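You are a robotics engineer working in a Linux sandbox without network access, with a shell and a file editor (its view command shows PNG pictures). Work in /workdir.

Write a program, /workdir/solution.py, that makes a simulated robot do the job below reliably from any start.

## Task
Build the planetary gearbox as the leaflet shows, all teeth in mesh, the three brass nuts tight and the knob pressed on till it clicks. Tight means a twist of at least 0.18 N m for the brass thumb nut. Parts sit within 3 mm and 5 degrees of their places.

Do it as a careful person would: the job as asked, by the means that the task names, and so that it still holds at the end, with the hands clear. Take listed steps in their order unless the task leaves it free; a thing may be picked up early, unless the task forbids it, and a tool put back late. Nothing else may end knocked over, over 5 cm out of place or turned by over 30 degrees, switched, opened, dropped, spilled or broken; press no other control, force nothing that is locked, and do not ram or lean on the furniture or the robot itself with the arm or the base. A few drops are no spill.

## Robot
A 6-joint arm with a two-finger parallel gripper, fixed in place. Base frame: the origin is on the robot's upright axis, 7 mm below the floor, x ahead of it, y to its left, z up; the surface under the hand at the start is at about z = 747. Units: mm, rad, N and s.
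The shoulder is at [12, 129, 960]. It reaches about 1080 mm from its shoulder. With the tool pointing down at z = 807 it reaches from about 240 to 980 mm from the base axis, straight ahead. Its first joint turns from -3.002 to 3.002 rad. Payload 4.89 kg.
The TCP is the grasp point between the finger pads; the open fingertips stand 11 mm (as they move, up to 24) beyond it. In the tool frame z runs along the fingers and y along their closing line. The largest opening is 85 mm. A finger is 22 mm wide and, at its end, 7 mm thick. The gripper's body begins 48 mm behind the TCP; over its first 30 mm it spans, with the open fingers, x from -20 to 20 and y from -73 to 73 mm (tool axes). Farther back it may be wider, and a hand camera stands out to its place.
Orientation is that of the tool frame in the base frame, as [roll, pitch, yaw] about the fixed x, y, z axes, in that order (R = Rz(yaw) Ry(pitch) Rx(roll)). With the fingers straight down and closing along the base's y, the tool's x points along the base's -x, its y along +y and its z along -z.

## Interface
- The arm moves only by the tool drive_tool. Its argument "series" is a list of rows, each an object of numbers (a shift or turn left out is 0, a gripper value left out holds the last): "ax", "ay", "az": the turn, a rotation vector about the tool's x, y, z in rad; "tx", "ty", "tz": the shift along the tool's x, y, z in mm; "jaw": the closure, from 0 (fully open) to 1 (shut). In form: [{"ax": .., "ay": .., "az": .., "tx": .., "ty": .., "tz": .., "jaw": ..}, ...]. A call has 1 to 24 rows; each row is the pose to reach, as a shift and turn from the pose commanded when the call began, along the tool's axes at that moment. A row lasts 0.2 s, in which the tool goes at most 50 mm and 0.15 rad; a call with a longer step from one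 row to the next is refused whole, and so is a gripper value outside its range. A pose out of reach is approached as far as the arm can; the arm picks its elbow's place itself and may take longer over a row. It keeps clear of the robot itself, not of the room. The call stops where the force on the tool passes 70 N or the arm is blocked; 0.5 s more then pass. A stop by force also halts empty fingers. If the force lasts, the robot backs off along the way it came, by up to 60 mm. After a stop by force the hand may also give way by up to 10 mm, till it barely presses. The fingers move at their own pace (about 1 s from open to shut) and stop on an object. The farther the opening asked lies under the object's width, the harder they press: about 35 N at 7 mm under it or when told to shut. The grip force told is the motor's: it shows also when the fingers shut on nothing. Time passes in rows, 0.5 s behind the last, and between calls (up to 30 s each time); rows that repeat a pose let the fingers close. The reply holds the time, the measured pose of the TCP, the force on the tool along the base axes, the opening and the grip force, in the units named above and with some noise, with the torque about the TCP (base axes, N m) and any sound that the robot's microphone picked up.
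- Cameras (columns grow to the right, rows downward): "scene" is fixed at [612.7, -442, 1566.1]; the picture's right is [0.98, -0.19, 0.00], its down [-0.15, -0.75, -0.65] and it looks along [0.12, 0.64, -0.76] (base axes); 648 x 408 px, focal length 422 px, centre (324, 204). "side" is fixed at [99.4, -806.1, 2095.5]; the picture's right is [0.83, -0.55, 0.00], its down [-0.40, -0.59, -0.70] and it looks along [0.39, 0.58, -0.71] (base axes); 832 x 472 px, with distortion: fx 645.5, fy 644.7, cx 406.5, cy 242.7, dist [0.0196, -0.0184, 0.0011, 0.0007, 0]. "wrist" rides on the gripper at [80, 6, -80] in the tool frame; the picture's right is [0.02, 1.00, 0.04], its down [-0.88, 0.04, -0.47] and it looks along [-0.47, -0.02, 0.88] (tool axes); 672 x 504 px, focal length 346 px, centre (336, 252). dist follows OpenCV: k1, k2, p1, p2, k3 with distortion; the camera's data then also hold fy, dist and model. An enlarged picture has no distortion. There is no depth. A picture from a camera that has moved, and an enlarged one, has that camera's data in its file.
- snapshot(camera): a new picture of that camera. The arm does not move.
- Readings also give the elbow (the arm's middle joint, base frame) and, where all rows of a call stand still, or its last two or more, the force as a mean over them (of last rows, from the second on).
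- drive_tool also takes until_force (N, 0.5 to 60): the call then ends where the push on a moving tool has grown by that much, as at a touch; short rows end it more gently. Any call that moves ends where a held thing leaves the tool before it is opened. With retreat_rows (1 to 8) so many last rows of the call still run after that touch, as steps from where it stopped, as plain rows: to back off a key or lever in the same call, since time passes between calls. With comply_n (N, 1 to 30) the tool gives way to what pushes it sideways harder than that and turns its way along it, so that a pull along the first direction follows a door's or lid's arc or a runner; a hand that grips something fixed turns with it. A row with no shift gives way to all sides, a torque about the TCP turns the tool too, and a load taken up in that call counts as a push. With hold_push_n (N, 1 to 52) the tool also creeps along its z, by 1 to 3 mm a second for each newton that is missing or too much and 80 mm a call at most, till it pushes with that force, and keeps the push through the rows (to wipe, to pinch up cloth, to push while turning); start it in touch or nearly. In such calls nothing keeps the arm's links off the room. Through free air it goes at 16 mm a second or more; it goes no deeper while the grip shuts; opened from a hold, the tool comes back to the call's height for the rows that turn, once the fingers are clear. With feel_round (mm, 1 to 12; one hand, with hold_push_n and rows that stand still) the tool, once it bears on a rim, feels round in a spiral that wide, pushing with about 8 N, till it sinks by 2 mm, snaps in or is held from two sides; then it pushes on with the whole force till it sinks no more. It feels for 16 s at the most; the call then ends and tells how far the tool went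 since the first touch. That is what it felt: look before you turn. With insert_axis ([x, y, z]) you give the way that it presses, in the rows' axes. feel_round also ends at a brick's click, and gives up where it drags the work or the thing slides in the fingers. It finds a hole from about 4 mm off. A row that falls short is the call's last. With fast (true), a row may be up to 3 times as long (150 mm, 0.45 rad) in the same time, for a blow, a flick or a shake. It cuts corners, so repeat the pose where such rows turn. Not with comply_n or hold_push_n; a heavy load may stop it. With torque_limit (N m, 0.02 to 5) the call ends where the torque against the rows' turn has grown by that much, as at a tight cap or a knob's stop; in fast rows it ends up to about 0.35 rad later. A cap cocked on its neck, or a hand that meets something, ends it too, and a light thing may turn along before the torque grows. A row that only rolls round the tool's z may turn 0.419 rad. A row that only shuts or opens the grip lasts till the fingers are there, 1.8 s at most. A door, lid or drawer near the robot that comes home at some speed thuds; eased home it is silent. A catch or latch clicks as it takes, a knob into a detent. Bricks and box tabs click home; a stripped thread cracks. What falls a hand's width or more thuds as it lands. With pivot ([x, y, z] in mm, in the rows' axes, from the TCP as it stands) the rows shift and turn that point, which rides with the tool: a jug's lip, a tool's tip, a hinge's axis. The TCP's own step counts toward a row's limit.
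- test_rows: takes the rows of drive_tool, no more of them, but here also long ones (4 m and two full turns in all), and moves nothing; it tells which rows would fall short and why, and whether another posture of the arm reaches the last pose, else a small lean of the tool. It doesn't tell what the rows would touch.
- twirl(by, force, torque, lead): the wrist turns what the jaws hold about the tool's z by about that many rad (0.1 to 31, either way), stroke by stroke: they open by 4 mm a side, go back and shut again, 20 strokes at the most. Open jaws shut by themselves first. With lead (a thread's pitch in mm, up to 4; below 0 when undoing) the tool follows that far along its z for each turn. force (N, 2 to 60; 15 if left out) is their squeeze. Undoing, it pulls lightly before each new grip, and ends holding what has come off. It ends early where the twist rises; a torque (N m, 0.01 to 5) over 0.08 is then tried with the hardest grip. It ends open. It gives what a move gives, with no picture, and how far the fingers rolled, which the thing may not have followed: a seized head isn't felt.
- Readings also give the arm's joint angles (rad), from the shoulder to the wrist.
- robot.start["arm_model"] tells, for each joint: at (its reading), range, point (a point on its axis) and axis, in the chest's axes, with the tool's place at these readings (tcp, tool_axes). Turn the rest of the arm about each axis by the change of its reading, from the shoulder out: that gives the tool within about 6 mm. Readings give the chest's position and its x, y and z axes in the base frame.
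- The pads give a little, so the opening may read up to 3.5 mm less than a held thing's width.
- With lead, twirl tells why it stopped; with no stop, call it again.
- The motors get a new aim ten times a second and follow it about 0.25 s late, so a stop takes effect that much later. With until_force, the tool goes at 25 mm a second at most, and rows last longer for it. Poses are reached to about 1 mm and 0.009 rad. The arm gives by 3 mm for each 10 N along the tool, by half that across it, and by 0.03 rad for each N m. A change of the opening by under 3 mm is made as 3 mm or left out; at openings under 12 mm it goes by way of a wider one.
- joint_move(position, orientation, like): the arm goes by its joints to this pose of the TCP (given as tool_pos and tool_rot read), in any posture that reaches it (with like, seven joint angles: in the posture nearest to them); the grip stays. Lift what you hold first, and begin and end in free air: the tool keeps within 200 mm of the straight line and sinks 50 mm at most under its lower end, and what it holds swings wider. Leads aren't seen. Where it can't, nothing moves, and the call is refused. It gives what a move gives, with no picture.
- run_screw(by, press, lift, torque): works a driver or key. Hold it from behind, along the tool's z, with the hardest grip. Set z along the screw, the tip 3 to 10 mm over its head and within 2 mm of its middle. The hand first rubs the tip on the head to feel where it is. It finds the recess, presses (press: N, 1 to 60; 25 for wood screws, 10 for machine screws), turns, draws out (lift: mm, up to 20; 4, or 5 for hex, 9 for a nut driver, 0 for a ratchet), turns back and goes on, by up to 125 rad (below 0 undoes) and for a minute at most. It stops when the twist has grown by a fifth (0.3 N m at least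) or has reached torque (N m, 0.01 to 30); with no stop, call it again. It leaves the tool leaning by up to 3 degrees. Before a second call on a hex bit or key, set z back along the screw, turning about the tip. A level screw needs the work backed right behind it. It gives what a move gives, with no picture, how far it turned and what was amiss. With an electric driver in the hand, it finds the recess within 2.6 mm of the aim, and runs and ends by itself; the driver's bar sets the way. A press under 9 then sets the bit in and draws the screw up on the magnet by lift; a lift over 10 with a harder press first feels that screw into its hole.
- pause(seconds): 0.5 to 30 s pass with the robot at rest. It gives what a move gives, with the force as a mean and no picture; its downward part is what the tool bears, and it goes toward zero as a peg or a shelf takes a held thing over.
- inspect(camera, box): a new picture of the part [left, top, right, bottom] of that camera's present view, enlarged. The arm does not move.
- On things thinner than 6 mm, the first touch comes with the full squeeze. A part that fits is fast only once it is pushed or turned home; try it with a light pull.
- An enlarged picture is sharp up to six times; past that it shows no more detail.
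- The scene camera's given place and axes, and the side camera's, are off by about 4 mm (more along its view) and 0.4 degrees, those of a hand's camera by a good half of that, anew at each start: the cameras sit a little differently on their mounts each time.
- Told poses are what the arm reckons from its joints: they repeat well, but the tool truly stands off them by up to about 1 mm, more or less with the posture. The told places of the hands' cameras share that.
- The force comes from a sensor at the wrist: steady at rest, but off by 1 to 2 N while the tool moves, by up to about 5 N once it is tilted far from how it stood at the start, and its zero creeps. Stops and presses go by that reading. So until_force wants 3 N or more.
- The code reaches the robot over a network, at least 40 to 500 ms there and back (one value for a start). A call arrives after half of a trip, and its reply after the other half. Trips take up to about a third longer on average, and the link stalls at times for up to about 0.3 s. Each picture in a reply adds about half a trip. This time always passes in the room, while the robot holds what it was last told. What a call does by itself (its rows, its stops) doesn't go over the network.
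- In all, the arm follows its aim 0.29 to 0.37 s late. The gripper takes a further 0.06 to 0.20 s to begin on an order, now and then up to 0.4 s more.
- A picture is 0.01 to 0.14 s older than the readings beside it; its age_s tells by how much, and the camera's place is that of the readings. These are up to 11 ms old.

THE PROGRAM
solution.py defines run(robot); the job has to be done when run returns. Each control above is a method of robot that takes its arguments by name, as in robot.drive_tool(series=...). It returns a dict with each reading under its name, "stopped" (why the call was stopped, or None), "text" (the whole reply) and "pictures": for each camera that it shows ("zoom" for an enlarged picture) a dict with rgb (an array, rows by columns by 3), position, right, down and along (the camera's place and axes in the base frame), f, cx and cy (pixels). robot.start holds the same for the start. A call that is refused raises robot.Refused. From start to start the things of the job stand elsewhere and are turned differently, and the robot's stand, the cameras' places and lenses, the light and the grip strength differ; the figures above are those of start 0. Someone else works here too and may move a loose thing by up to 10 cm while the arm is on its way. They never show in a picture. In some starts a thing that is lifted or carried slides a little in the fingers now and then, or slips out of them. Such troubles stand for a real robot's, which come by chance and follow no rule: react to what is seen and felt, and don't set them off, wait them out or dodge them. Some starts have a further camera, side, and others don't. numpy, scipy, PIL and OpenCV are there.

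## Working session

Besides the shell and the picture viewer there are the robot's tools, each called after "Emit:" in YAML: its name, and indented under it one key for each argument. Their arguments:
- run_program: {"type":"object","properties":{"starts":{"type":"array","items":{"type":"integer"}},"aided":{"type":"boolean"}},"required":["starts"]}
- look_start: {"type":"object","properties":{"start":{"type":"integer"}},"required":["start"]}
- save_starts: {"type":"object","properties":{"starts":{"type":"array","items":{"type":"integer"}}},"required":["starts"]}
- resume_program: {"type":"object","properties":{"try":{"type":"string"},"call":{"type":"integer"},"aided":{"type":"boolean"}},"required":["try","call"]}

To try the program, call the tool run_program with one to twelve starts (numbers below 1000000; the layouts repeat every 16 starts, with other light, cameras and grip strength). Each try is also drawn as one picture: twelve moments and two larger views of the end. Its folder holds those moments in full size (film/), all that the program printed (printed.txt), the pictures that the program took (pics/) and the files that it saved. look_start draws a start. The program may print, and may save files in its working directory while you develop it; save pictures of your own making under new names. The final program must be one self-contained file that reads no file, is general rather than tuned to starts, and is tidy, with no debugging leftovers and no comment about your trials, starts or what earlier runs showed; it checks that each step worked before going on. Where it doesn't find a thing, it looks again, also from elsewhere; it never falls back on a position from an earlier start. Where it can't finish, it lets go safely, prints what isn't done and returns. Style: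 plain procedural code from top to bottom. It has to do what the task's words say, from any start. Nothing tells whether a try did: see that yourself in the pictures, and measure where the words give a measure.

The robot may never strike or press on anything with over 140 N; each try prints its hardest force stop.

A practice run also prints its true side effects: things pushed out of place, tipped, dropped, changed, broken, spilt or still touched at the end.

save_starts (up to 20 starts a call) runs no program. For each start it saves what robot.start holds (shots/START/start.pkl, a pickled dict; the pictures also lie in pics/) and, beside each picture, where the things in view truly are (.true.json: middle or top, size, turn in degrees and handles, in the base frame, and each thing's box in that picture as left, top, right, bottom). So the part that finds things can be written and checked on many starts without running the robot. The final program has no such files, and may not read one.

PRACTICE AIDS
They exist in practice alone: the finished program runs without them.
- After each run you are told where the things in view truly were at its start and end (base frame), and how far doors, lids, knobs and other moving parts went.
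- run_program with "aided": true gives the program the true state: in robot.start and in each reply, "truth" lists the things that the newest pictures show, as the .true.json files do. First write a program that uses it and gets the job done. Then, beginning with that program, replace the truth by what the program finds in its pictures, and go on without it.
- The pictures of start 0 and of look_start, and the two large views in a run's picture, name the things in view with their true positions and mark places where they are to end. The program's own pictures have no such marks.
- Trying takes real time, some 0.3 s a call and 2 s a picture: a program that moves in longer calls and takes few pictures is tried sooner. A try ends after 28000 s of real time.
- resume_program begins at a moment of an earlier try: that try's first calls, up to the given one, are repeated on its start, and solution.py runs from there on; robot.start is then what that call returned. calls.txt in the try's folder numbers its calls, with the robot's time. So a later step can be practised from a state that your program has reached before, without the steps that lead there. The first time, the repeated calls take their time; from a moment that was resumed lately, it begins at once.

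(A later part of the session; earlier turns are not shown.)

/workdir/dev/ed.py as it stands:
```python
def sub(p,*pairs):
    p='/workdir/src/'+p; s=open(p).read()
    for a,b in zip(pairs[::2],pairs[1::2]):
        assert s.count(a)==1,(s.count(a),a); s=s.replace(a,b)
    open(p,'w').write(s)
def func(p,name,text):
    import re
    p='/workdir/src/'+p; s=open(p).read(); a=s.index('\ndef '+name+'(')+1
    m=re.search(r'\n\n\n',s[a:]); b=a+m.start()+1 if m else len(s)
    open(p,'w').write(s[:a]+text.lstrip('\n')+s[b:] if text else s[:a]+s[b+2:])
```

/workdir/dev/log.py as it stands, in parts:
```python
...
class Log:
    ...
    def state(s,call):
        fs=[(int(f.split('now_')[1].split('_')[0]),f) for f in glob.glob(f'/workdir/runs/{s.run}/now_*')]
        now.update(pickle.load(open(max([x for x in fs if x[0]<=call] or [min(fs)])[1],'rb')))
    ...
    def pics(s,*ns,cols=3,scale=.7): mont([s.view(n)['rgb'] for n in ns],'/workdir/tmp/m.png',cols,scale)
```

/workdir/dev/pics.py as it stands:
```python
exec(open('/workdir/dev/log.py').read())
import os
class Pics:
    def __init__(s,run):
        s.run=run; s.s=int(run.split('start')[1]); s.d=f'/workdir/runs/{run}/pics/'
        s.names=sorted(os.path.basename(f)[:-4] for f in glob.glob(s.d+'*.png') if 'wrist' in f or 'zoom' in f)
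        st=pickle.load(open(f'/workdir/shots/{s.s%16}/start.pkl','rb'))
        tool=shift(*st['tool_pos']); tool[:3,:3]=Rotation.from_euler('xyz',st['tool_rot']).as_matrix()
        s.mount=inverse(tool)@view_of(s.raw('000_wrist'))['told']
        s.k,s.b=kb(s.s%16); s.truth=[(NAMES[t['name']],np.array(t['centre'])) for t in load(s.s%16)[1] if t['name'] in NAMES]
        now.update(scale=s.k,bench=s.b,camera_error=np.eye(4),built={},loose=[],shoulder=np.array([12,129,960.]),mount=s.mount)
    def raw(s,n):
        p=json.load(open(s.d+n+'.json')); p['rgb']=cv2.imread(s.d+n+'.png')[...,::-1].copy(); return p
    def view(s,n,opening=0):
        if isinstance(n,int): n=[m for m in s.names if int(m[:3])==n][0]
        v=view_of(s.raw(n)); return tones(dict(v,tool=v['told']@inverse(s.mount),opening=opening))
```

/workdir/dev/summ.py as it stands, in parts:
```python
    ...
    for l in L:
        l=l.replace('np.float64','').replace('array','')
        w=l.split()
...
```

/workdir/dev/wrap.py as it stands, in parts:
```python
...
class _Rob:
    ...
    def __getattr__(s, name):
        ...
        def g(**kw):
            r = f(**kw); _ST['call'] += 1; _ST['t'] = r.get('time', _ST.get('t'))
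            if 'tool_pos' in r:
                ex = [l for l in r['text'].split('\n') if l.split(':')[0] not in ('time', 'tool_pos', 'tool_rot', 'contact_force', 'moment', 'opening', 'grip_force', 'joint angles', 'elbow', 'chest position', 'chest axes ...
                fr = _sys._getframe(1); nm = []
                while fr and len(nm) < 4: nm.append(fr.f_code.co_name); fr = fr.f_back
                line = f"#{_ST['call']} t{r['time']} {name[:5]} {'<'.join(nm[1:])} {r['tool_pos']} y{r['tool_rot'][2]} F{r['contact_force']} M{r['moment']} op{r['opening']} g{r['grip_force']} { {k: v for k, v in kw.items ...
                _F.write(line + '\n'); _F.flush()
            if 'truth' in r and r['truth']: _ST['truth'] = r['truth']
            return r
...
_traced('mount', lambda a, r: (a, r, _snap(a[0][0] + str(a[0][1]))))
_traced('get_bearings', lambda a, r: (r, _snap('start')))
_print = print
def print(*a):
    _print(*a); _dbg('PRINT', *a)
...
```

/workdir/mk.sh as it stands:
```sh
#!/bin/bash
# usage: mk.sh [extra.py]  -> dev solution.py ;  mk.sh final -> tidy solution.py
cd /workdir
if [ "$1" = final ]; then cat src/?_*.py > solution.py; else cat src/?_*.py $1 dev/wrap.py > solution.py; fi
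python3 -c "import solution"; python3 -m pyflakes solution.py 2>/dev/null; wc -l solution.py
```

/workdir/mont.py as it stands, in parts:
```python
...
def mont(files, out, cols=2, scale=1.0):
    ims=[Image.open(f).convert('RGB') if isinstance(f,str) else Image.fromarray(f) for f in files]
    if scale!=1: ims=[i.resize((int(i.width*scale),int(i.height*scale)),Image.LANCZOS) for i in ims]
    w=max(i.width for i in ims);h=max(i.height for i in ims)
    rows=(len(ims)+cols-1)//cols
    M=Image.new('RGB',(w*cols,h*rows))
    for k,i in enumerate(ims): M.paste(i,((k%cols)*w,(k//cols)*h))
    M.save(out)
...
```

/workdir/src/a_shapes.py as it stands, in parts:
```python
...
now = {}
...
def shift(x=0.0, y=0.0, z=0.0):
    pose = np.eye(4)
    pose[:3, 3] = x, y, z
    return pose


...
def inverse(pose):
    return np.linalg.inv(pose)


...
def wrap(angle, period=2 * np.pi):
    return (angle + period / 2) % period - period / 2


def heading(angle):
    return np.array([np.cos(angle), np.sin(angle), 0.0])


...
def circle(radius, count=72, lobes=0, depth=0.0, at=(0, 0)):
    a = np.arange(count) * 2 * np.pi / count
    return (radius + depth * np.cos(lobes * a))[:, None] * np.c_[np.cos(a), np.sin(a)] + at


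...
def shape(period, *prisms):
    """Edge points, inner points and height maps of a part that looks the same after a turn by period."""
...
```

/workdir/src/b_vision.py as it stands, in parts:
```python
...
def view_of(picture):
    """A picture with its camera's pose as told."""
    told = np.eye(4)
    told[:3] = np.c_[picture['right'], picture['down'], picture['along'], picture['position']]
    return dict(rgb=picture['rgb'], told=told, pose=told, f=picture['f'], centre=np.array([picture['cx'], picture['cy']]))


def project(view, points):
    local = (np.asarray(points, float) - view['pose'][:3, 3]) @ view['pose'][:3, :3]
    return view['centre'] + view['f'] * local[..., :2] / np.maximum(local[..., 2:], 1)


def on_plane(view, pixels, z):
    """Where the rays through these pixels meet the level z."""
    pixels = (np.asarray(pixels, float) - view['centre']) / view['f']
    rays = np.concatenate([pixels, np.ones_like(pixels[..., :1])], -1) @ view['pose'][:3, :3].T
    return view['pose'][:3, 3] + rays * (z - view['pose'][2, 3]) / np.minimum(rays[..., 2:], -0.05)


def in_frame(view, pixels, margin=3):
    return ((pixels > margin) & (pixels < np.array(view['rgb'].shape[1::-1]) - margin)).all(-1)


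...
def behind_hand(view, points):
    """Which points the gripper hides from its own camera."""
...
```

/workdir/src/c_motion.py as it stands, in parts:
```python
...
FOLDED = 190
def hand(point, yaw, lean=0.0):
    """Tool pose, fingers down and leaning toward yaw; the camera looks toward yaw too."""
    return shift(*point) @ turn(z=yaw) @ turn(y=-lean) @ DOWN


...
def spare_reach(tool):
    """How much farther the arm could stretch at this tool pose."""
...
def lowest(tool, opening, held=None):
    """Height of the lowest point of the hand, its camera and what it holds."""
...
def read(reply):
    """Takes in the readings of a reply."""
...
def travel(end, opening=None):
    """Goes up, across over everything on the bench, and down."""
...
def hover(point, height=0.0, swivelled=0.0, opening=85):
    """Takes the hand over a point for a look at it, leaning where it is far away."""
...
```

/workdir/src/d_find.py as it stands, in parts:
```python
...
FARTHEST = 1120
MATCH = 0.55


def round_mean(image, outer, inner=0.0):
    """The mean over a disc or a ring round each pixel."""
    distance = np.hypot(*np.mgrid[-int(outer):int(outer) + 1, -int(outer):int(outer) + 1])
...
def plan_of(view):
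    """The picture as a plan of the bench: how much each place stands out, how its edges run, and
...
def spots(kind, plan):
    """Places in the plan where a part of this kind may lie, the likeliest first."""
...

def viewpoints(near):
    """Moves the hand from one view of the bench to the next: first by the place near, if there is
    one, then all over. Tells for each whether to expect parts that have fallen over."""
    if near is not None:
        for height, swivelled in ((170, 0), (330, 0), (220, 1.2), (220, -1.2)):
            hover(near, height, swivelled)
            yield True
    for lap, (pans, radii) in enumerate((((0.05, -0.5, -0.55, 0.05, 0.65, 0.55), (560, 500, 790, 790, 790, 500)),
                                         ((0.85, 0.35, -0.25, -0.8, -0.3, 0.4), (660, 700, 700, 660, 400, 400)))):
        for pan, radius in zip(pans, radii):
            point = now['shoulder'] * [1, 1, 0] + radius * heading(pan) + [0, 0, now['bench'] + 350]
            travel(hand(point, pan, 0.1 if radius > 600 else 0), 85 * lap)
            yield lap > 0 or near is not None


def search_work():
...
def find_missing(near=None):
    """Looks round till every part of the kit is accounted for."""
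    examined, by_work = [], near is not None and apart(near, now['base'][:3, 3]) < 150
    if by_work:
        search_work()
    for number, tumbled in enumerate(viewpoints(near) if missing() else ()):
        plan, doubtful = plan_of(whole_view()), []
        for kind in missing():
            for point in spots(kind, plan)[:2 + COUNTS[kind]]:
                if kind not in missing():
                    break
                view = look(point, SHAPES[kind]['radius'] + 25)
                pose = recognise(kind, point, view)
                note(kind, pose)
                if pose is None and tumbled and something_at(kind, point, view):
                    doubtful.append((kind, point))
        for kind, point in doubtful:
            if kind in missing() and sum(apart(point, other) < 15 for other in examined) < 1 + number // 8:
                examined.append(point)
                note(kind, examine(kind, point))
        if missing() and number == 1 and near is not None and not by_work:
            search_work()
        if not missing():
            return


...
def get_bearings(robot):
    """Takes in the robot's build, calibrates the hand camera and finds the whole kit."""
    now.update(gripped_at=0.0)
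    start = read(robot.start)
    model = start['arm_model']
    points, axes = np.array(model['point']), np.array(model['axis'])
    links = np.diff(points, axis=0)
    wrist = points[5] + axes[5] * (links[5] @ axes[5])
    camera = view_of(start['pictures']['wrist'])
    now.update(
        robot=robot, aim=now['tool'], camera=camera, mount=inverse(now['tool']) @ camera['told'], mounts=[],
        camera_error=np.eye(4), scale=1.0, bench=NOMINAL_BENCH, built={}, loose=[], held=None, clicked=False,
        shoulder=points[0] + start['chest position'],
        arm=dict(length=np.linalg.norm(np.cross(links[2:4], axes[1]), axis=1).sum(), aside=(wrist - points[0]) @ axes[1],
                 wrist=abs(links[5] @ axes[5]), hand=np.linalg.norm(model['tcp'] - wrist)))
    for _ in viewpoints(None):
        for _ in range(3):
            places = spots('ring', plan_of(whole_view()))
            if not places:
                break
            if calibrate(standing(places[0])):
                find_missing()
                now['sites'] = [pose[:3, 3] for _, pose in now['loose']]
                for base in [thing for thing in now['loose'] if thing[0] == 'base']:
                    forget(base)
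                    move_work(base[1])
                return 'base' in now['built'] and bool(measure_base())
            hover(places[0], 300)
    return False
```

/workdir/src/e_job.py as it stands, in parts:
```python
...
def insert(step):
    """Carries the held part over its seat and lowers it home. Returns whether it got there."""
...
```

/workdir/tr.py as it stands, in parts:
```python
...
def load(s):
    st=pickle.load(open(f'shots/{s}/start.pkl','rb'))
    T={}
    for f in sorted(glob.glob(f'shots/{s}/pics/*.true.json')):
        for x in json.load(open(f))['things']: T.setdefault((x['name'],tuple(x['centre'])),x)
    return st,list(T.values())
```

```bash
cd /workdir && cat > dev/replay.py <<'E'
# replays the survey of a run from its saved pictures: python3 dev/replay.py RUN
import sys,os,glob,json,pickle,cv2,numpy as np
from scipy.spatial.transform import Rotation as R
run=sys.argv[1]; s=int(run.split('start')[1]); d=f'/workdir/runs/{run}/pics/'
srcd=sys.argv[2] if len(sys.argv)>2 else '/workdir/src'
G={}; exec(compile(''.join(open(f).read() for f in sorted(glob.glob(srcd+'/?_*.py'))+['/workdir/dev/wrap.py']),'src','exec'),G)
names=sorted(os.path.basename(f)[:-4] for f in glob.glob(d+'*.png') if 'wrist' in f or 'zoom' in f)
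def raw(n):
    p=json.load(open(d+n+'.json')); p['rgb']=cv2.imread(d+n+'.png')[...,::-1].copy(); return p
st=pickle.load(open(f'/workdir/shots/{s%16}/start.pkl','rb'))
sh=np.array(st['arm_model']['point'][0])+st['chest position']
mount=np.linalg.inv(G['hand'](sh*[1,1,0]+560*G['heading'](.05)+[0,0,1092],.05))@G['view_of'](raw(names[1]))['told']
class Rob:
    Refused=KeyError
    def __init__(s):
        s.i=0; s.op=85; s.start=dict(st,**s.pic('wrist',0))
    def rep(s): return dict(tool_pos=s.tool[:3,3].round(2).tolist(),tool_rot=R.from_matrix(s.tool[:3,:3]).as_euler('xyz').round(4).tolist(),opening=s.op,contact_force=[0,0,0],moment=[0,0,0],grip_force=0,text='',stopped=None,time=names[s.i])
    def pic(s,k,inc=1):
        s.i+=inc; assert k in names[s.i],('diverged',names[s.i]); p=raw(names[s.i]); s.tool=G['view_of'](p)['told']@np.linalg.inv(mount); G['_ST']['call']=int(names[s.i][:3])-1
        return dict(s.rep() if not inc else {},pictures={k:p})
    def snapshot(s,**k): return s.pic('wrist')
    def inspect(s,**k): return s.pic('zoom')
    def drive_tool(s,series,**k):
        r=series[-1]; s.tool=s.tool@G['shift'](r['tx'],r['ty'],r['tz'])@G['turn'](r['ax'],r['ay'],r['az'])
        if 'jaw' in series[0]: s.op=85*(1-series[0]['jaw'])
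        return s.rep()
os.makedirs(f'/workdir/runs/r_{run}',exist_ok=True); os.chdir(f'/workdir/runs/r_{run}')
G['_run']=G['get_bearings']
try: G['run'](Rob())
except AssertionError as e: print(e)
E
python3 dev/replay.py 026_start1117; grep -v "^#" runs/r_026_start1117/trace.txt | sed 's/array//g; s/np.float64//g' | grep -v "best_of\|measure_base" | cut -c1-170
```

```text
> #20 t016_zoom calibrate (True, (0.9715), (735.61), ([ 1.408, -1.139,  2.45 ]), ([-0.002,  0.003, -0.001]))
  fit[44] base recognise [24] [732.32, 173.23, 735.28] yaw -117.69 tilt [0.06, -0.07] d [0.04, 0.05, -0.11] m=0.91
> #24 t020_zoom recognise ('base', ([734., 175., 751.]), '[732.32, 173.23, 735.28] yaw -117.69 tilt [0.06, -0.07]')
  fit[47] carrier recognise [25] [785.58, -75.59, 735.44] yaw -28.28 tilt [0.08, -0.11] d [0.04, -0.02, -0.07] m=0.92
> #25 t020_zoom recognise ('carrier', ([779., -73., 751.]), '[785.58, -75.59, 735.44] yaw -28.28 tilt [0.08, -0.11]')
  fit[50] knob recognise [27] [578.34, -147.41, 735.52] yaw -0.12 tilt [0.01, -0.02] d [0.0, -0.02, -0.05] m=0.95
> #27 t020_zoom recognise ('knob', ([ 580., -149.,  751.]), '[578.34, -147.41, 735.52] yaw -0.12 tilt [0.01, -0.02]')
  fit[53] planet recognise [28] [713.79, -232.34, 735.58] yaw -3.52 tilt [0.0, -0.03] d [0.0, -0.0, -0.02] m=0.89
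> #28 t020_zoom recognise ('planet', ([ 706., -221.,  751.]), '[713.79, -232.34, 735.58] yaw -3.52 tilt [0.0, -0.03]')
  fit[56] planet recognise [30] [690.98, -28.28, 735.61] yaw 9.60 tilt [0.02, -0.02] d [-0.0, 0.0, -0.0] m=0.90
> #30 t020_zoom recognise ('planet', ([685., -25., 751.]), '[690.98, -28.28, 735.61] yaw 9.60 tilt [0.02, -0.02]')
  fit[59] planet recognise [31] [911.36, 547.68, 735.61] yaw -2.56 tilt [-0.01, 0.02] d [-0.03, -0.01, 0.0] m=0.23
> #31 t020_zoom recognise ('planet', ([929., 542., 751.]), False)
  fit[64] sun recognise [32] [522.86, 232.25, 735.54] yaw 9.85 tilt [-0.0, -0.12] d [-0.0, 0.03, -0.03] m=0.89
> #32 t020_zoom recognise ('sun', ([523., 227., 751.]), '[522.86, 232.25, 735.54] yaw 9.85 tilt [-0.0, -0.12]')
  fit[67] nut recognise [33] [736.88, 403.68, 735.62] yaw -5.78 tilt [0.03, 0.02] d [-0.0, -0.0, 0.0] m=0.88
> #33 t020_zoom recognise ('nut', ([733., 395., 751.]), '[736.88, 403.68, 735.62] yaw -5.78 tilt [0.03, 0.02]')
  fit[70] nut recognise [35] [816.59, 416.85, 735.57] yaw -4.37 tilt [0.06, 0.06] d [0.01, 0.01, -0.02] m=0.89
> #35 t020_zoom recognise ('nut', ([809., 404., 751.]), '[816.59, 416.85, 735.57] yaw -4.37 tilt [0.06, 0.06]')
  fit[73] nut recognise [36] [938.97, 547.54, 735.61] yaw -1.09 tilt [-0.01, -0.01] d [-0.01, -0.02, -0.0] m=0.39
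> #36 t020_zoom recognise ('nut', ([934., 542., 751.]), False)
  fit[77] planet recognise [40] [842.1, 3.64, 735.61] yaw -2.44 tilt [-0.01, -0.0] d [0.13, 0.03, 0.0] m=0.13
> #40 t036_zoom recognise ('planet', ([853.,   9., 751.]), False)
  fit[80] nut recognise [41] [862.83, 14.15, 735.62] yaw -10.49 tilt [-0.02, -0.01] d [-0.0, 0.0, 0.0] m=0.88
> #41 t036_zoom recognise ('nut', ([853.,  10., 751.]), '[862.83, 14.15, 735.62] yaw -10.49 tilt [-0.02, -0.01]')
  fit[84] bush recognise [45] [764.27, -407.34, 735.6] yaw 0.01 tilt [-0.0, -0.0] d [-0.07, -0.23, -0.0] m=0.21
> #45 t041_zoom recognise ('bush', ([ 764., -406.,  751.]), False)
  fit[87] bush recognise [46] [708.64, -358.05, 735.61] yaw -0.27 tilt [0.0, -0.0] d [0.09, -0.02, 0.0] m=0.22
> #46 t041_zoom recognise ('bush', ([ 708., -358.,  751.]), False)
  fit[90] planet recognise [47] [658.06, -729.96, 735.62] yaw 8.43 tilt [-0.01, 0.01] d [-0.01, 0.01, 0.0] m=0.18
> #47 t041_zoom recognise ('planet', ([ 675., -724.,  751.]), False)
  fit[94] bush recognise [51] [1131.78, 149.94, 735.6] yaw 0.06 tilt [0.03, 0.0] d [0.01, 0.01, -0.0] m=0.50
> #51 t047_zoom recognise ('bush', ([1124.,  150.,  751.]), False)
  fit[97] bush recognise [52] [1079.55, 193.52, 735.62] yaw 0.49 tilt [-0.0, -0.01] d [0.0, 0.02, 0.0] m=0.41
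> #52 t047_zoom recognise ('bush', ([1073.,  194.,  751.]), False)
  fit[102] bush recognise [58] [440.16, 310.99, 735.63] yaw 0.16 tilt [0.01, 0.01] d [-0.0, -0.0, 0.01] m=0.97
  fit[105] bush looks_right [58] [440.12, 310.9, 735.97] yaw -0.05 tilt [0.17, 0.19] d [-0.05, -0.09, 0.34] m=0.96
> #58 t055_wrist recognise ('bush', ([440., 310., 751.]), '[440.16, 310.99, 735.63] yaw 0.16 tilt [0.01, 0.01]')
  fit[108] planet recognise [60] [681.44, 2.46, 735.61] yaw 3.17 tilt [0.0, 0.0] d [0.17, -0.06, -0.0] m=0.13
> #60 t055_wrist recognise ('planet', ([672.,   4., 751.]), False)
  fit[115] planet recognise [71] [892.41, -457.36, 735.62] yaw -7.89 tilt [-0.01, -0.02] d [0.08, 0.05, 0.01] m=0.40
> #71 t068_wrist recognise ('planet', ([ 904., -461.,  751.]), False)
  fit[118] planet recognise [72] [675.23, -726.64, 735.61] yaw 10.23 tilt [-0.01, -0.01] d [0.0, -0.02, -0.0] m=0.28
> #72 t068_wrist recognise ('planet', ([ 667., -725.,  751.]), False)
> #78 t075_wrist find_missing ((), ['planet'])
SNAP 145 start
> #145 t130_zoom get_bearings (False, None)
cpu 47.501544056 wall 1799216479.5500605 47.21505784988403
```

```bash
cd /workdir && python3 - <<'E'
s=open('dev/pics.py').read()
s=s.replace("s.mount=inverse(tool)@view_of(s.raw('000_wrist'))['told']","sh=np.array(st['arm_model']['point'][0])+st['chest position']; s.mount=inverse(hand(sh*[1,1,0]+560*heading(.05)+[0,0,1092],.05))@view_of(s.raw(s.names[1]))['told']").replace("shoulder=np.array([12,129,960.])","shoulder=sh")
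open('dev/pics.py','w').write(s)
E
cat > /tmp/a.py <<'E'
exec(open('/workdir/dev/pics.py').read())
P=Pics('026_start1117'); print(P.mount[:3,3],now['shoulder']); pt=np.array([946,573,750.]); ims=[]
for n,op in (50,0),(55,0),(63,85),(65,85),(78,85),(215,85),(217,85),(222,0):
    v=P.view(n,op); px=project(v,pt)
    yy,xx=np.mgrid[0:504:6,0:672:6]; pts=on_plane(v,np.dstack([xx,yy]),750).reshape(-1,3)
    h=cv2.resize(behind_hand(v,pts).reshape(xx.shape).astype(np.uint8),(672,504))
    im=v['rgb'].copy(); cv2.drawContours(im,cv2.findContours(h,1,1)[0],-1,(0,255,0),1); cv2.circle(im,tuple(px.astype(int).tolist()),30,(0,255,255),1); ims.append(im)
    pl=plan_of(v); e=np.r_[pl['points'][0,::8],pl['points'][-1,::8],pl['points'][::8,0],pl['points'][::8,-1]]
    for q in project(v,e): 
        if abs(q).max()<2000: cv2.circle(im,tuple(q.astype(int).tolist()),1,(0,0,255),1)
    print(n,[p.round() for p in spots('planet',pl)])
mont(ims,'/workdir/tmp/m.png',3,.65)
E
python3 /tmp/a.py
```

```text
[ 73.24   4.98 -83.8 ] [ 60.   0. 960.]
50 [array([818., 404., 750.])]
55 []
63 [array([812., 414., 750.]), array([727., 402., 750.])]
65 []
78 [array([681., -26., 750.])]
215 []
217 [array([738., 393., 750.]), array([816., 404., 750.])]
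222 []
```

View /workdir/tmp/m.png

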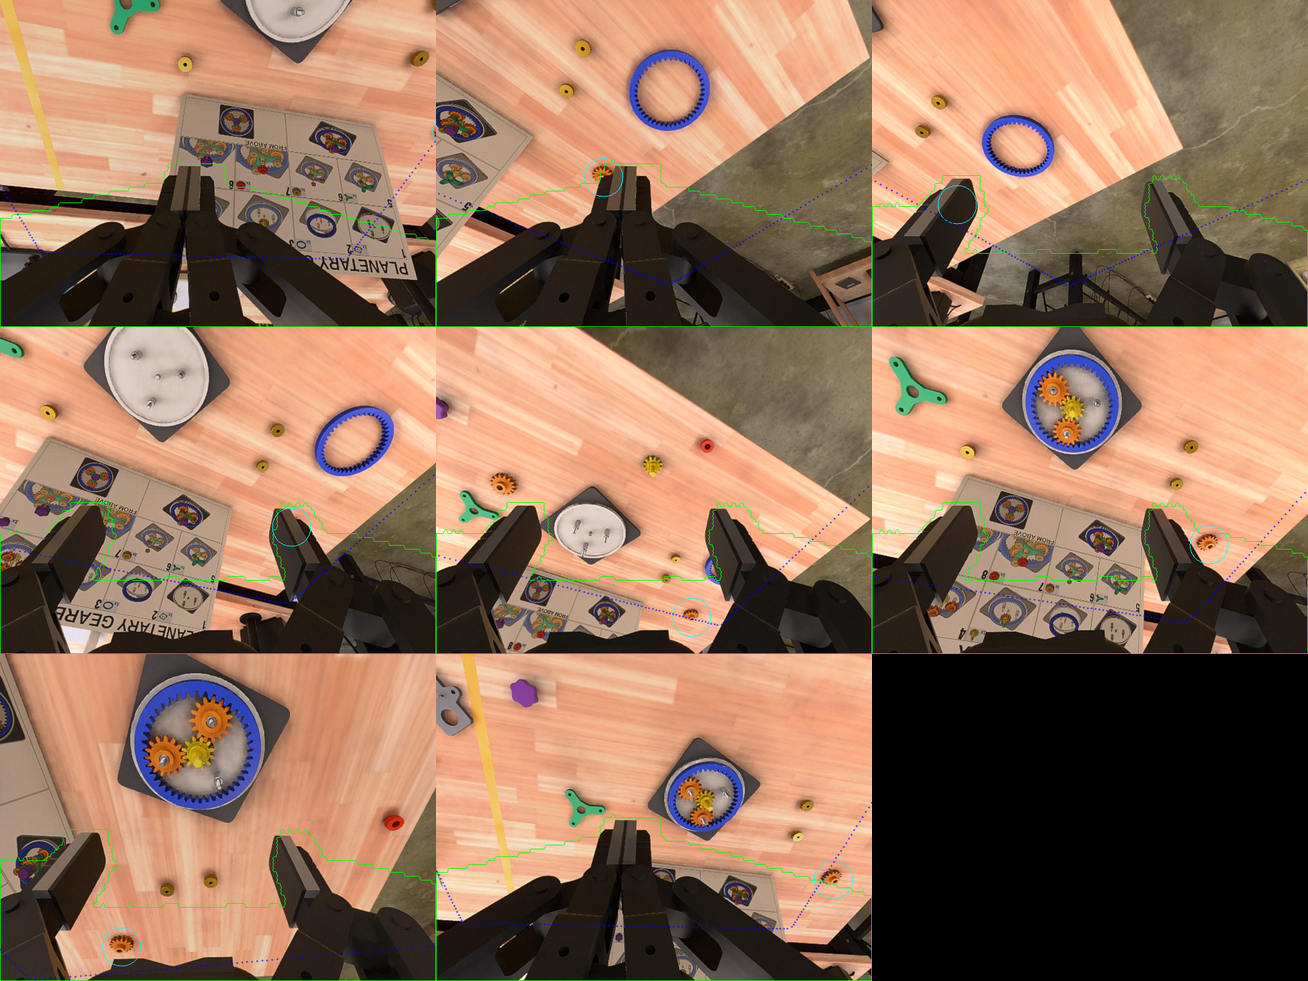

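```bash
cd /workdir && cat > dev/cover.py <<'E'
exec(open('/workdir/dev/pics.py').read())
M=[];SH=[]
for d in glob.glob('/workdir/shots/*'):
    st=pickle.load(open(d+'/start.pkl','rb'))
    tool=shift(*st['tool_pos']); tool[:3,:3]=Rotation.from_euler('xyz',st['tool_rot']).as_matrix()
    v=view_of(st['pictures']['wrist']); M.append((inverse(tool)@v['told'],v)); SH.append(np.array(st['arm_model']['point'][0])+st['chest position'])
for d in glob.glob('/workdir/runs/02[56]*'):
    P=Pics(d.split('/')[-1]); M.append((P.mount,view_of(P.raw(P.names[1]))))
sh=np.array([60,0,0.])
pans,rad=np.meshgrid(np.arange(-1,1.31,.05),np.arange(300,1121,40))
pts=sh+np.dstack([rad*np.cos(pans),rad*np.sin(pans),0*rad+15])
ring=np.array([32*heading(a) for a in np.arange(0,6.28,1.05)])
def cov(pan,r,lean,op,m,h=350,sw=0):
    tool=hand(sh+r*heading(pan)+[0,0,h],pan+sw,lean); v=dict(m[1],tool=tool,pose=tool@m[0],opening=op)
    q=(pts[:,:,None]+ring).reshape(-1,3); c=on_plane(v,v['centre']*[1,.7],15)
    ok=in_frame(v,project(v,q))&(np.abs(q-c).max(1)<480)
    ok[ok]=~behind_hand(v,q[ok])
    return ok.reshape(*rad.shape,-1).all(-1)
def show(*laps):
    C=[np.array([sum(cov(*v[:4],m,*v[4:]) for v in lap) for m in M]) for lap in laps]
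    A=C[0].min(0); B=sum(C).min(0)
    for i in range(len(A))[::-1]: print(f'{rad[i,0]:5d}',''.join('.123456789'[min(x,9)] for x in A[i]),' ',''.join('.123456789'[min(x,9)] for x in B[i]))
E
cat > /tmp/a.py <<'E'
exec(open('/workdir/dev/cover.py').read())
A=np.array([np.r_[m[:3,3],m[:3,2],v['f'],v['rgb'].shape[:2]] for m,v in M]); print(len(A),A.min(0),A.max(0),np.ptp(SH,axis=0))
T=np.array([t['centre'] for s in range(16) for t in load(s)[1] if t['name'] in NAMES])-sh
p=np.arctan2(T[:,1],T[:,0]); r=np.hypot(T[:,0],T[:,1]); H=np.zeros(rad.shape,int); np.add.at(H,(np.round((r-300)/40).astype(int),np.round((p+1)/.05).astype(int)),1)
for i in range(len(H))[::-1]: print(f'{rad[i,0]:5d}',''.join('.123456789'[min(x,9)] for x in H[i]))
L=(((0.05, -0.5, -0.55, 0.05, 0.65, 0.55), (560, 500, 790, 790, 790, 500)),((0.85, 0.35, -0.25, -0.8, -0.3, 0.4), (660, 700, 700, 660, 400, 400)))
show(*[[(p,r,.1*(r>600),85*k) for p,r in zip(*l)] for k,l in enumerate(L)])
E
time python3 /tmp/a.py
```

```text
60 [ 71.58  -5.67 -87.9   -0.51  -0.07   0.86 307.4  504.   672.  ] [ 84.65   6.71 -80.4   -0.35   0.07   0.94 387.1  504.   672.  ] [0.4 0.4 0.4]
 1100 ...............................................
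 1060 .........................1.....1...............
 1020 ..........................1....1..1............
  980 ..........................1.2.1................
  940 ...............................1..1............
  900 ..............1..1...1......1..22..............
  860 ............1......1.1....11122.321..1...1.....
  820 .............12.13..2...1...2..1..1....1.......
  780 ..........1.1..1..1..111.1211.21.1.11..1.......
  740 ..........1..2..121221.1.1.1.11....1...........
  700 .........1...32..2.1..12.11...231111...........
  660 ...........1.2112.1.2.2.11.111..11.............
  620 ...............1...1.1.1.1....1.1...1..1.......
  580 ..........1...2.1112...1.2.1.11...1............
  540 ......1.......21..2111......1.2....1...........
  500 ...................1.1..11...11.2.11...........
  460 .........1.....1.1..11..1....2.................
  420 .............2.....1..1..1.....................
  380 ...............................................
  340 ...................1...........................
  300 ...............................................
 1100 ...11.........121.........121.........11.......   ..12211......12321.......12321.....111221......
 1060 ...111.......11211.......11211.......111.......   ..12221......22322.......22322.....112221......
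 1020 ...1111.....1112111.....1112111.....1111.......   ..12222.1...1223221.1.1.1223221...1122221......
  980 ...11111...111121111...111121111...11111.......   .11222211..2222322111.1122233321..2222221......
  940 ...1111111111112111111111112111111111111.......   .1122222222332232221333222233332223222221...1..
  900 ...1111111111112111111111112211111111111.......   .11222222333332322223332222333333332222211111..
  860 ...1111111111212111111111112221111111111.......   111222223333332322233333222344433332222211111..
  820 ...11111111112222112121111132211111111111......   111222223333444333333433323445443332222221111..
  780 .1111111111112222222222212222211111111211......   122222223334444444434443444444443332223221111..
  740 .1111.......11112221111122111111.....1111......   122221112223333344423333344333443221122221111..
  700 .111111.....1122222111122222111....111111......   1222322112233344444223234444334322122232211111.
  660 .1111111....1222222222222222211...1111111......   12223222112233444442222344444332212222322111...
  620 111111111111222222222222222222211111111111.....   111333211122333334432233443333322111233211.....
  580 111111111111222222222222222222211111111111.....   111222222222333334444444443333322222222211.....
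  540 111111111111122222222222222222111111111111.....   111222222222233334444444444333222222222211.....
  500 111111111111111112222222221111111111111111.....   112222222222222234444444443322222222222221.....
  460 ...111111111111111......111111111111111........   ..1222222222222233222222333322222222222111.....
  420 ...............................................   ..111111111111122222222222212111111111111......
  380 ...............................................   ....11111111111111222222211111111111111........
  340 ...............................................   .........1111111111111.11111111111.............
  300 ...............................................   ...............................................
real	0m7.690s
user	0m5.827s
sys	0m1.390s
```

```bash
cd /workdir && cat > /tmp/a.py <<'E'
exec(open('/workdir/dev/cover.py').read())
for L in [(((0.05, -0.5, -0.5, 0.1, 0.7, 0.6), (540, 470, 790, 790, 790, 470)),((0.95, 0.4, -0.2, -0.8, -0.3, 0.5), (740, 780, 780, 700, 400, 400))),
 (((0.05, -0.45, -0.5, 0.15, 0.7, 0.6), (540, 480, 750, 790, 770, 480)),((1.0, 0.45, -0.15, -0.8, -0.35, 0.55), (760, 810, 810, 760, 400, 400)))]:
  show(*[[(p,r,(r-520)/1000,85*k) for p,r in zip(*l)] for k,l in enumerate(L)]); print()
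E
time python3 /tmp/a.py
```

```text
 1100 ....1111.....1112111.....1112111.....1111......   ..112221..11122232221122122232222111.22221....1
 1060 ....1111111111112111111111112111111111111......   ..11222111222222322222322222322233222222211.111
 1020 ....1111111111112111111111112111111111111......   .1112221112322223222223222223222333222222111111
  980 ....1111111111112111111111112111111111111......   11112222223322223222223222223222333222222111111
  940 ....1111111111112111111111112111111111111......   11112222223332223222223222223222233222222111111
  900 ....1111111111112111111111112111111111111......   1111222222333222322222322222322323322222211111.
  860 ....1111111112112111111111112211111111111......   1111222222333322322222322222332223322222211111.
  820 .......111111211...1111111..1111111111.........   1111111222223322111222222211222222222211111111.
  780 ............11111..111.1..11111..........1.....   11111111111111111..111.1..12111.1111111112111..
  740 .11.........1111111111.11111111.........11.....   1221111111112111111111.1111111111......1211....
  700 .111........1111122111112211111........111.....   12221111..112222233111112222222111....1111.....
  660 111111......1112222222222222111......111111....   111111.....12223332222222223222111...111111....
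  620 1111111.....1122222222222222211.....1111111....   1111111...112233333222222233322111111111211....
  580 1111111111112222222222222222222111111111111....   1112211111223333333332233333333222211111221....
  540 11111111111122222222232222222221111111111111...   11222222222233333344354444433332222222222221...
  500 11111111111111112222232222211111111111111111...   11222222222222223344454444432222222222222221...
  460 11111111111111111111121111111111111111111111...   122222222222222223333433333322222222222222221..
  420 ..11111111111111111.....11111111111111111......   112222222222222233322222333332222222222221111..
  380 ........111111................111111...........   .1111111222222212222222222222222222211111111...
  340 ...............................................   ...111111111111111122222221111111111111111.....
  300 ...............................................   ........111111111111111.1111111111111..........

 1100 ....111.......1112111.....112211.....1111......   ..112221..1112222322211221223322112112222111..1
 1060 ...11111.....11112111111111122111....1111......   11122222111112222322222322223322212222222111111
 1020 ...11111.....1111211111111112211111111111......   11122222111212222322222322223322223322222111111
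  980 ...11111111111111211111111112211111111111......   11122222222322222322222322223322223322222111111
  940 ....1111111111111211111111112211111111111......   11112222222322222322222322223322223322222111111
  900 ....1111111111111111111111112211111111111......   11112222222232222222222222223322223322222111111
  860 ....1111111112111111111111112311111111111......   11112222222223222222222212223422222222222111111
  820 ....1111111112211...11211111221111111111.......   111122222222122111..122111112221112222221111111
  780 ..1...11111112211...1111..1111111111.....1.....   .1211122111112211...1111..111111111111111211...
  740 ..11........1111111111111111111.........11.....   ..11........11111111111111111111.......111.....
  700 ..1111......1111122111112221111.......1111.....   ..1111....1122222221111122222221111...1111.....
  660 .1111111....1112222222222222211.....1111111....   .1111111..112223322222222222322111111111111....
  620 .11111111...11122222222222222211....1111111....   .111111111112223322222322222332211111111121....
  580 .111111111112222222222222222222111111111111....   .122111112223333332233433223333222221111122....
  540 .1111111111122222222223222222221111111111111...   .2222222222233333333445444333332222222222222...
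  500 11111111111111112222233222211111111111111111...   12222222222222223334455444432222222222222222...
  460 .111111111111111111111111111111111111111111....   122222222222222222333333333222222222222222211..
  420 .....11111111111111.......11111111111111.......   1111122222222222233222222233222222222222111111.
  380 ...............................................   111111111111111111222222222111111111111111111..
  340 ...............................................   ..11111111111111111122222111111111111111111....
  300 ...............................................   .......1111111111111.....1111111111111.........

real	0m11.678s
user	0m8.946s
sys	0m2.681s
```

```bash
cd /workdir && cat > /tmp/a.py <<'E'
exec(open('/workdir/dev/cover.py').read())
R=((520, 0, (0.05, -0.5, 0.6)), (790, 0.1, (0.65, 0.05, -0.55)), (790, 0.3, (-0.8, -0.25, 0.35, 0.95)),
  (690, 0, (0.95, 0.35, -0.25, -0.8)), (400, -0.1, (-0.4, 0.1, 0.6)))
show(*[[(p+.15*k,r,l,85*k) for r,l,ps in R for p in ps] for k in (0,1)])
L=Log('025_start101'); L.state(60)
for r,l,ps in R: 
    t=hand(now['shoulder']*[1,1,0]+r*heading(.3)+[0,0,1090],.3,l); print(r,l,spare_reach(t),now['arm']['length']-FOLDED,lowest(t,0),lowest(t,85))
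print(max(t['foot_top_z'][1] for s in range(16) for f in glob.glob(f'shots/{s}/pics/*.true.json') for t in (lambda j: j if isinstance(j,list) else j['things'])(json.load(open(f))) if 'leaf' in t['name']))
E
time python3 /tmp/a.py
```

```text
 1100 11111.1112211112211112111112211112111111111111.   12222222334444543433434444433333334444322223221
 1060 1112221112211223221112211223221112111222111111.   12233443344445555554444445555554444444443343321
 1020 11122221122222232221122122232221122122221111111   12233454454555556665545455556665545454444443322
  980 11122222222322232222232222232222232222221111111   12233455555655556666655555556666655555444443332
  940 11122222354432232222454322232222454322221111221   22233455686766767666887766666667876756554444432
  900 21122223455532232233554432232234454322221112221   33234456789977887677898897776677888876654444442
  860 22122223444543232234445432233244444332222122211   34344456779999887677799998776687899987655454433
  820 12233323333344344334333443344333333333333211111   23345556667888898778678998888777778777776544322
  780 12222222333343323333333333233333333222322211111   23334334557788877656688878776555677766754322322
  740 12222212222232233222333322332222232212222211111   23334423345676777445678887876435677766653323322
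  700 12222222222232333322333423333223222322222211111   23334444444678787765678987877656676766644433332
  660 1232222222224333333224443333332333322222232111.   23434444444687787776589998877667787666544543332
  620 .2333221111234433323344443333333222222223321...   .2345543334556776767788889877777655555555543231
  580 12222221111333333333344433333333221111222221...   12234442223555777666778888876666555444443332221
  540 222222222123333344434444434443332221222222211..   22244444434556778887889998998777666455444443321
  500 112222222222234444444333444444332222222221111..   11233444444456778888878899999877766555444333221
  460 1111112223333333333444444443333333332211111111.   11222233355566666667778888888766666655443222221
  420 11111111222222222233333333322222222221111111111   12222222333444444455566666655544444443332222222
  380 1111111112222222222333333322222222221111111111.   11222222233344444445556666555444444433322222221
  340 ..11111111112222222222322222222221111111111....   ..11122222223334444444555544444443332222222111.
  300 .......1111111111111111111111111111111.........   .......1111222222233222222223222222222111......
520 0 268.8564674893811 626.9521635588368 1066.2 1079.3
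790 0.1 69.44259796976792 626.9521635588368 1065.220733283268 1078.25528784841
790 0.3 122.1674163160751 626.9521635588368 1064.012269285536 1076.5271772930812
690 0 130.481004144145 626.9521635588368 1066.2 1079.3
400 -0.1 330.7421291117174 626.9521635588368 1065.220733283268 1078.25528784841
1021.0
real	0m14.457s
user	0m11.797s
sys	0m2.478s
```

```bash
cd /workdir && python3 - <<'E'
import sys; sys.path.insert(0,'dev')
from ed import *
func('d_find.py','viewpoints','''
def viewpoints(near):
    """Moves the hand from one view of the bench to the next: first by the place near, if there is
    one, then all over, twice. Tells for each whether to expect parts that have fallen over."""
    if near is not None:
        for height, swivelled in ((170, 0), (330, 0), (220, 1.2), (220, -1.2)):
            hover(near, height, swivelled)
            yield True
    for lap in (0, 1):
        for radius, lean, pans in SURVEY:
            for pan in np.add(pans, 0.15 * lap):
                point = now['shoulder'] * [1, 1, 0] + radius * heading(pan) + [0, 0, now['bench'] + 350]
                travel(hand(point, pan, lean), 85 * lap)
                yield lap > 0 or near is not None
''')
sub('d_find.py',"MATCH = 0.55\n","""MATCH = 0.55
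# Arcs of views that cover all the arm can reach: their radius, the hand's lean and the directions.
SURVEY = ((520, 0, (0.05, -0.5, 0.6)), (790, 0.1, (0.65, 0.05, -0.55)), (790, 0.3, (-0.8, -0.25, 0.35, 0.95)),
          (690, 0, (0.95, 0.35, -0.25, -0.8)), (400, -0.1, (-0.4, 0.1, 0.6)))
""","number // 8","number // 14")
E
sed -i 's/560\*/520*/' dev/pics.py dev/replay.py
./mk.sh
```

```text
1534 solution.py
```

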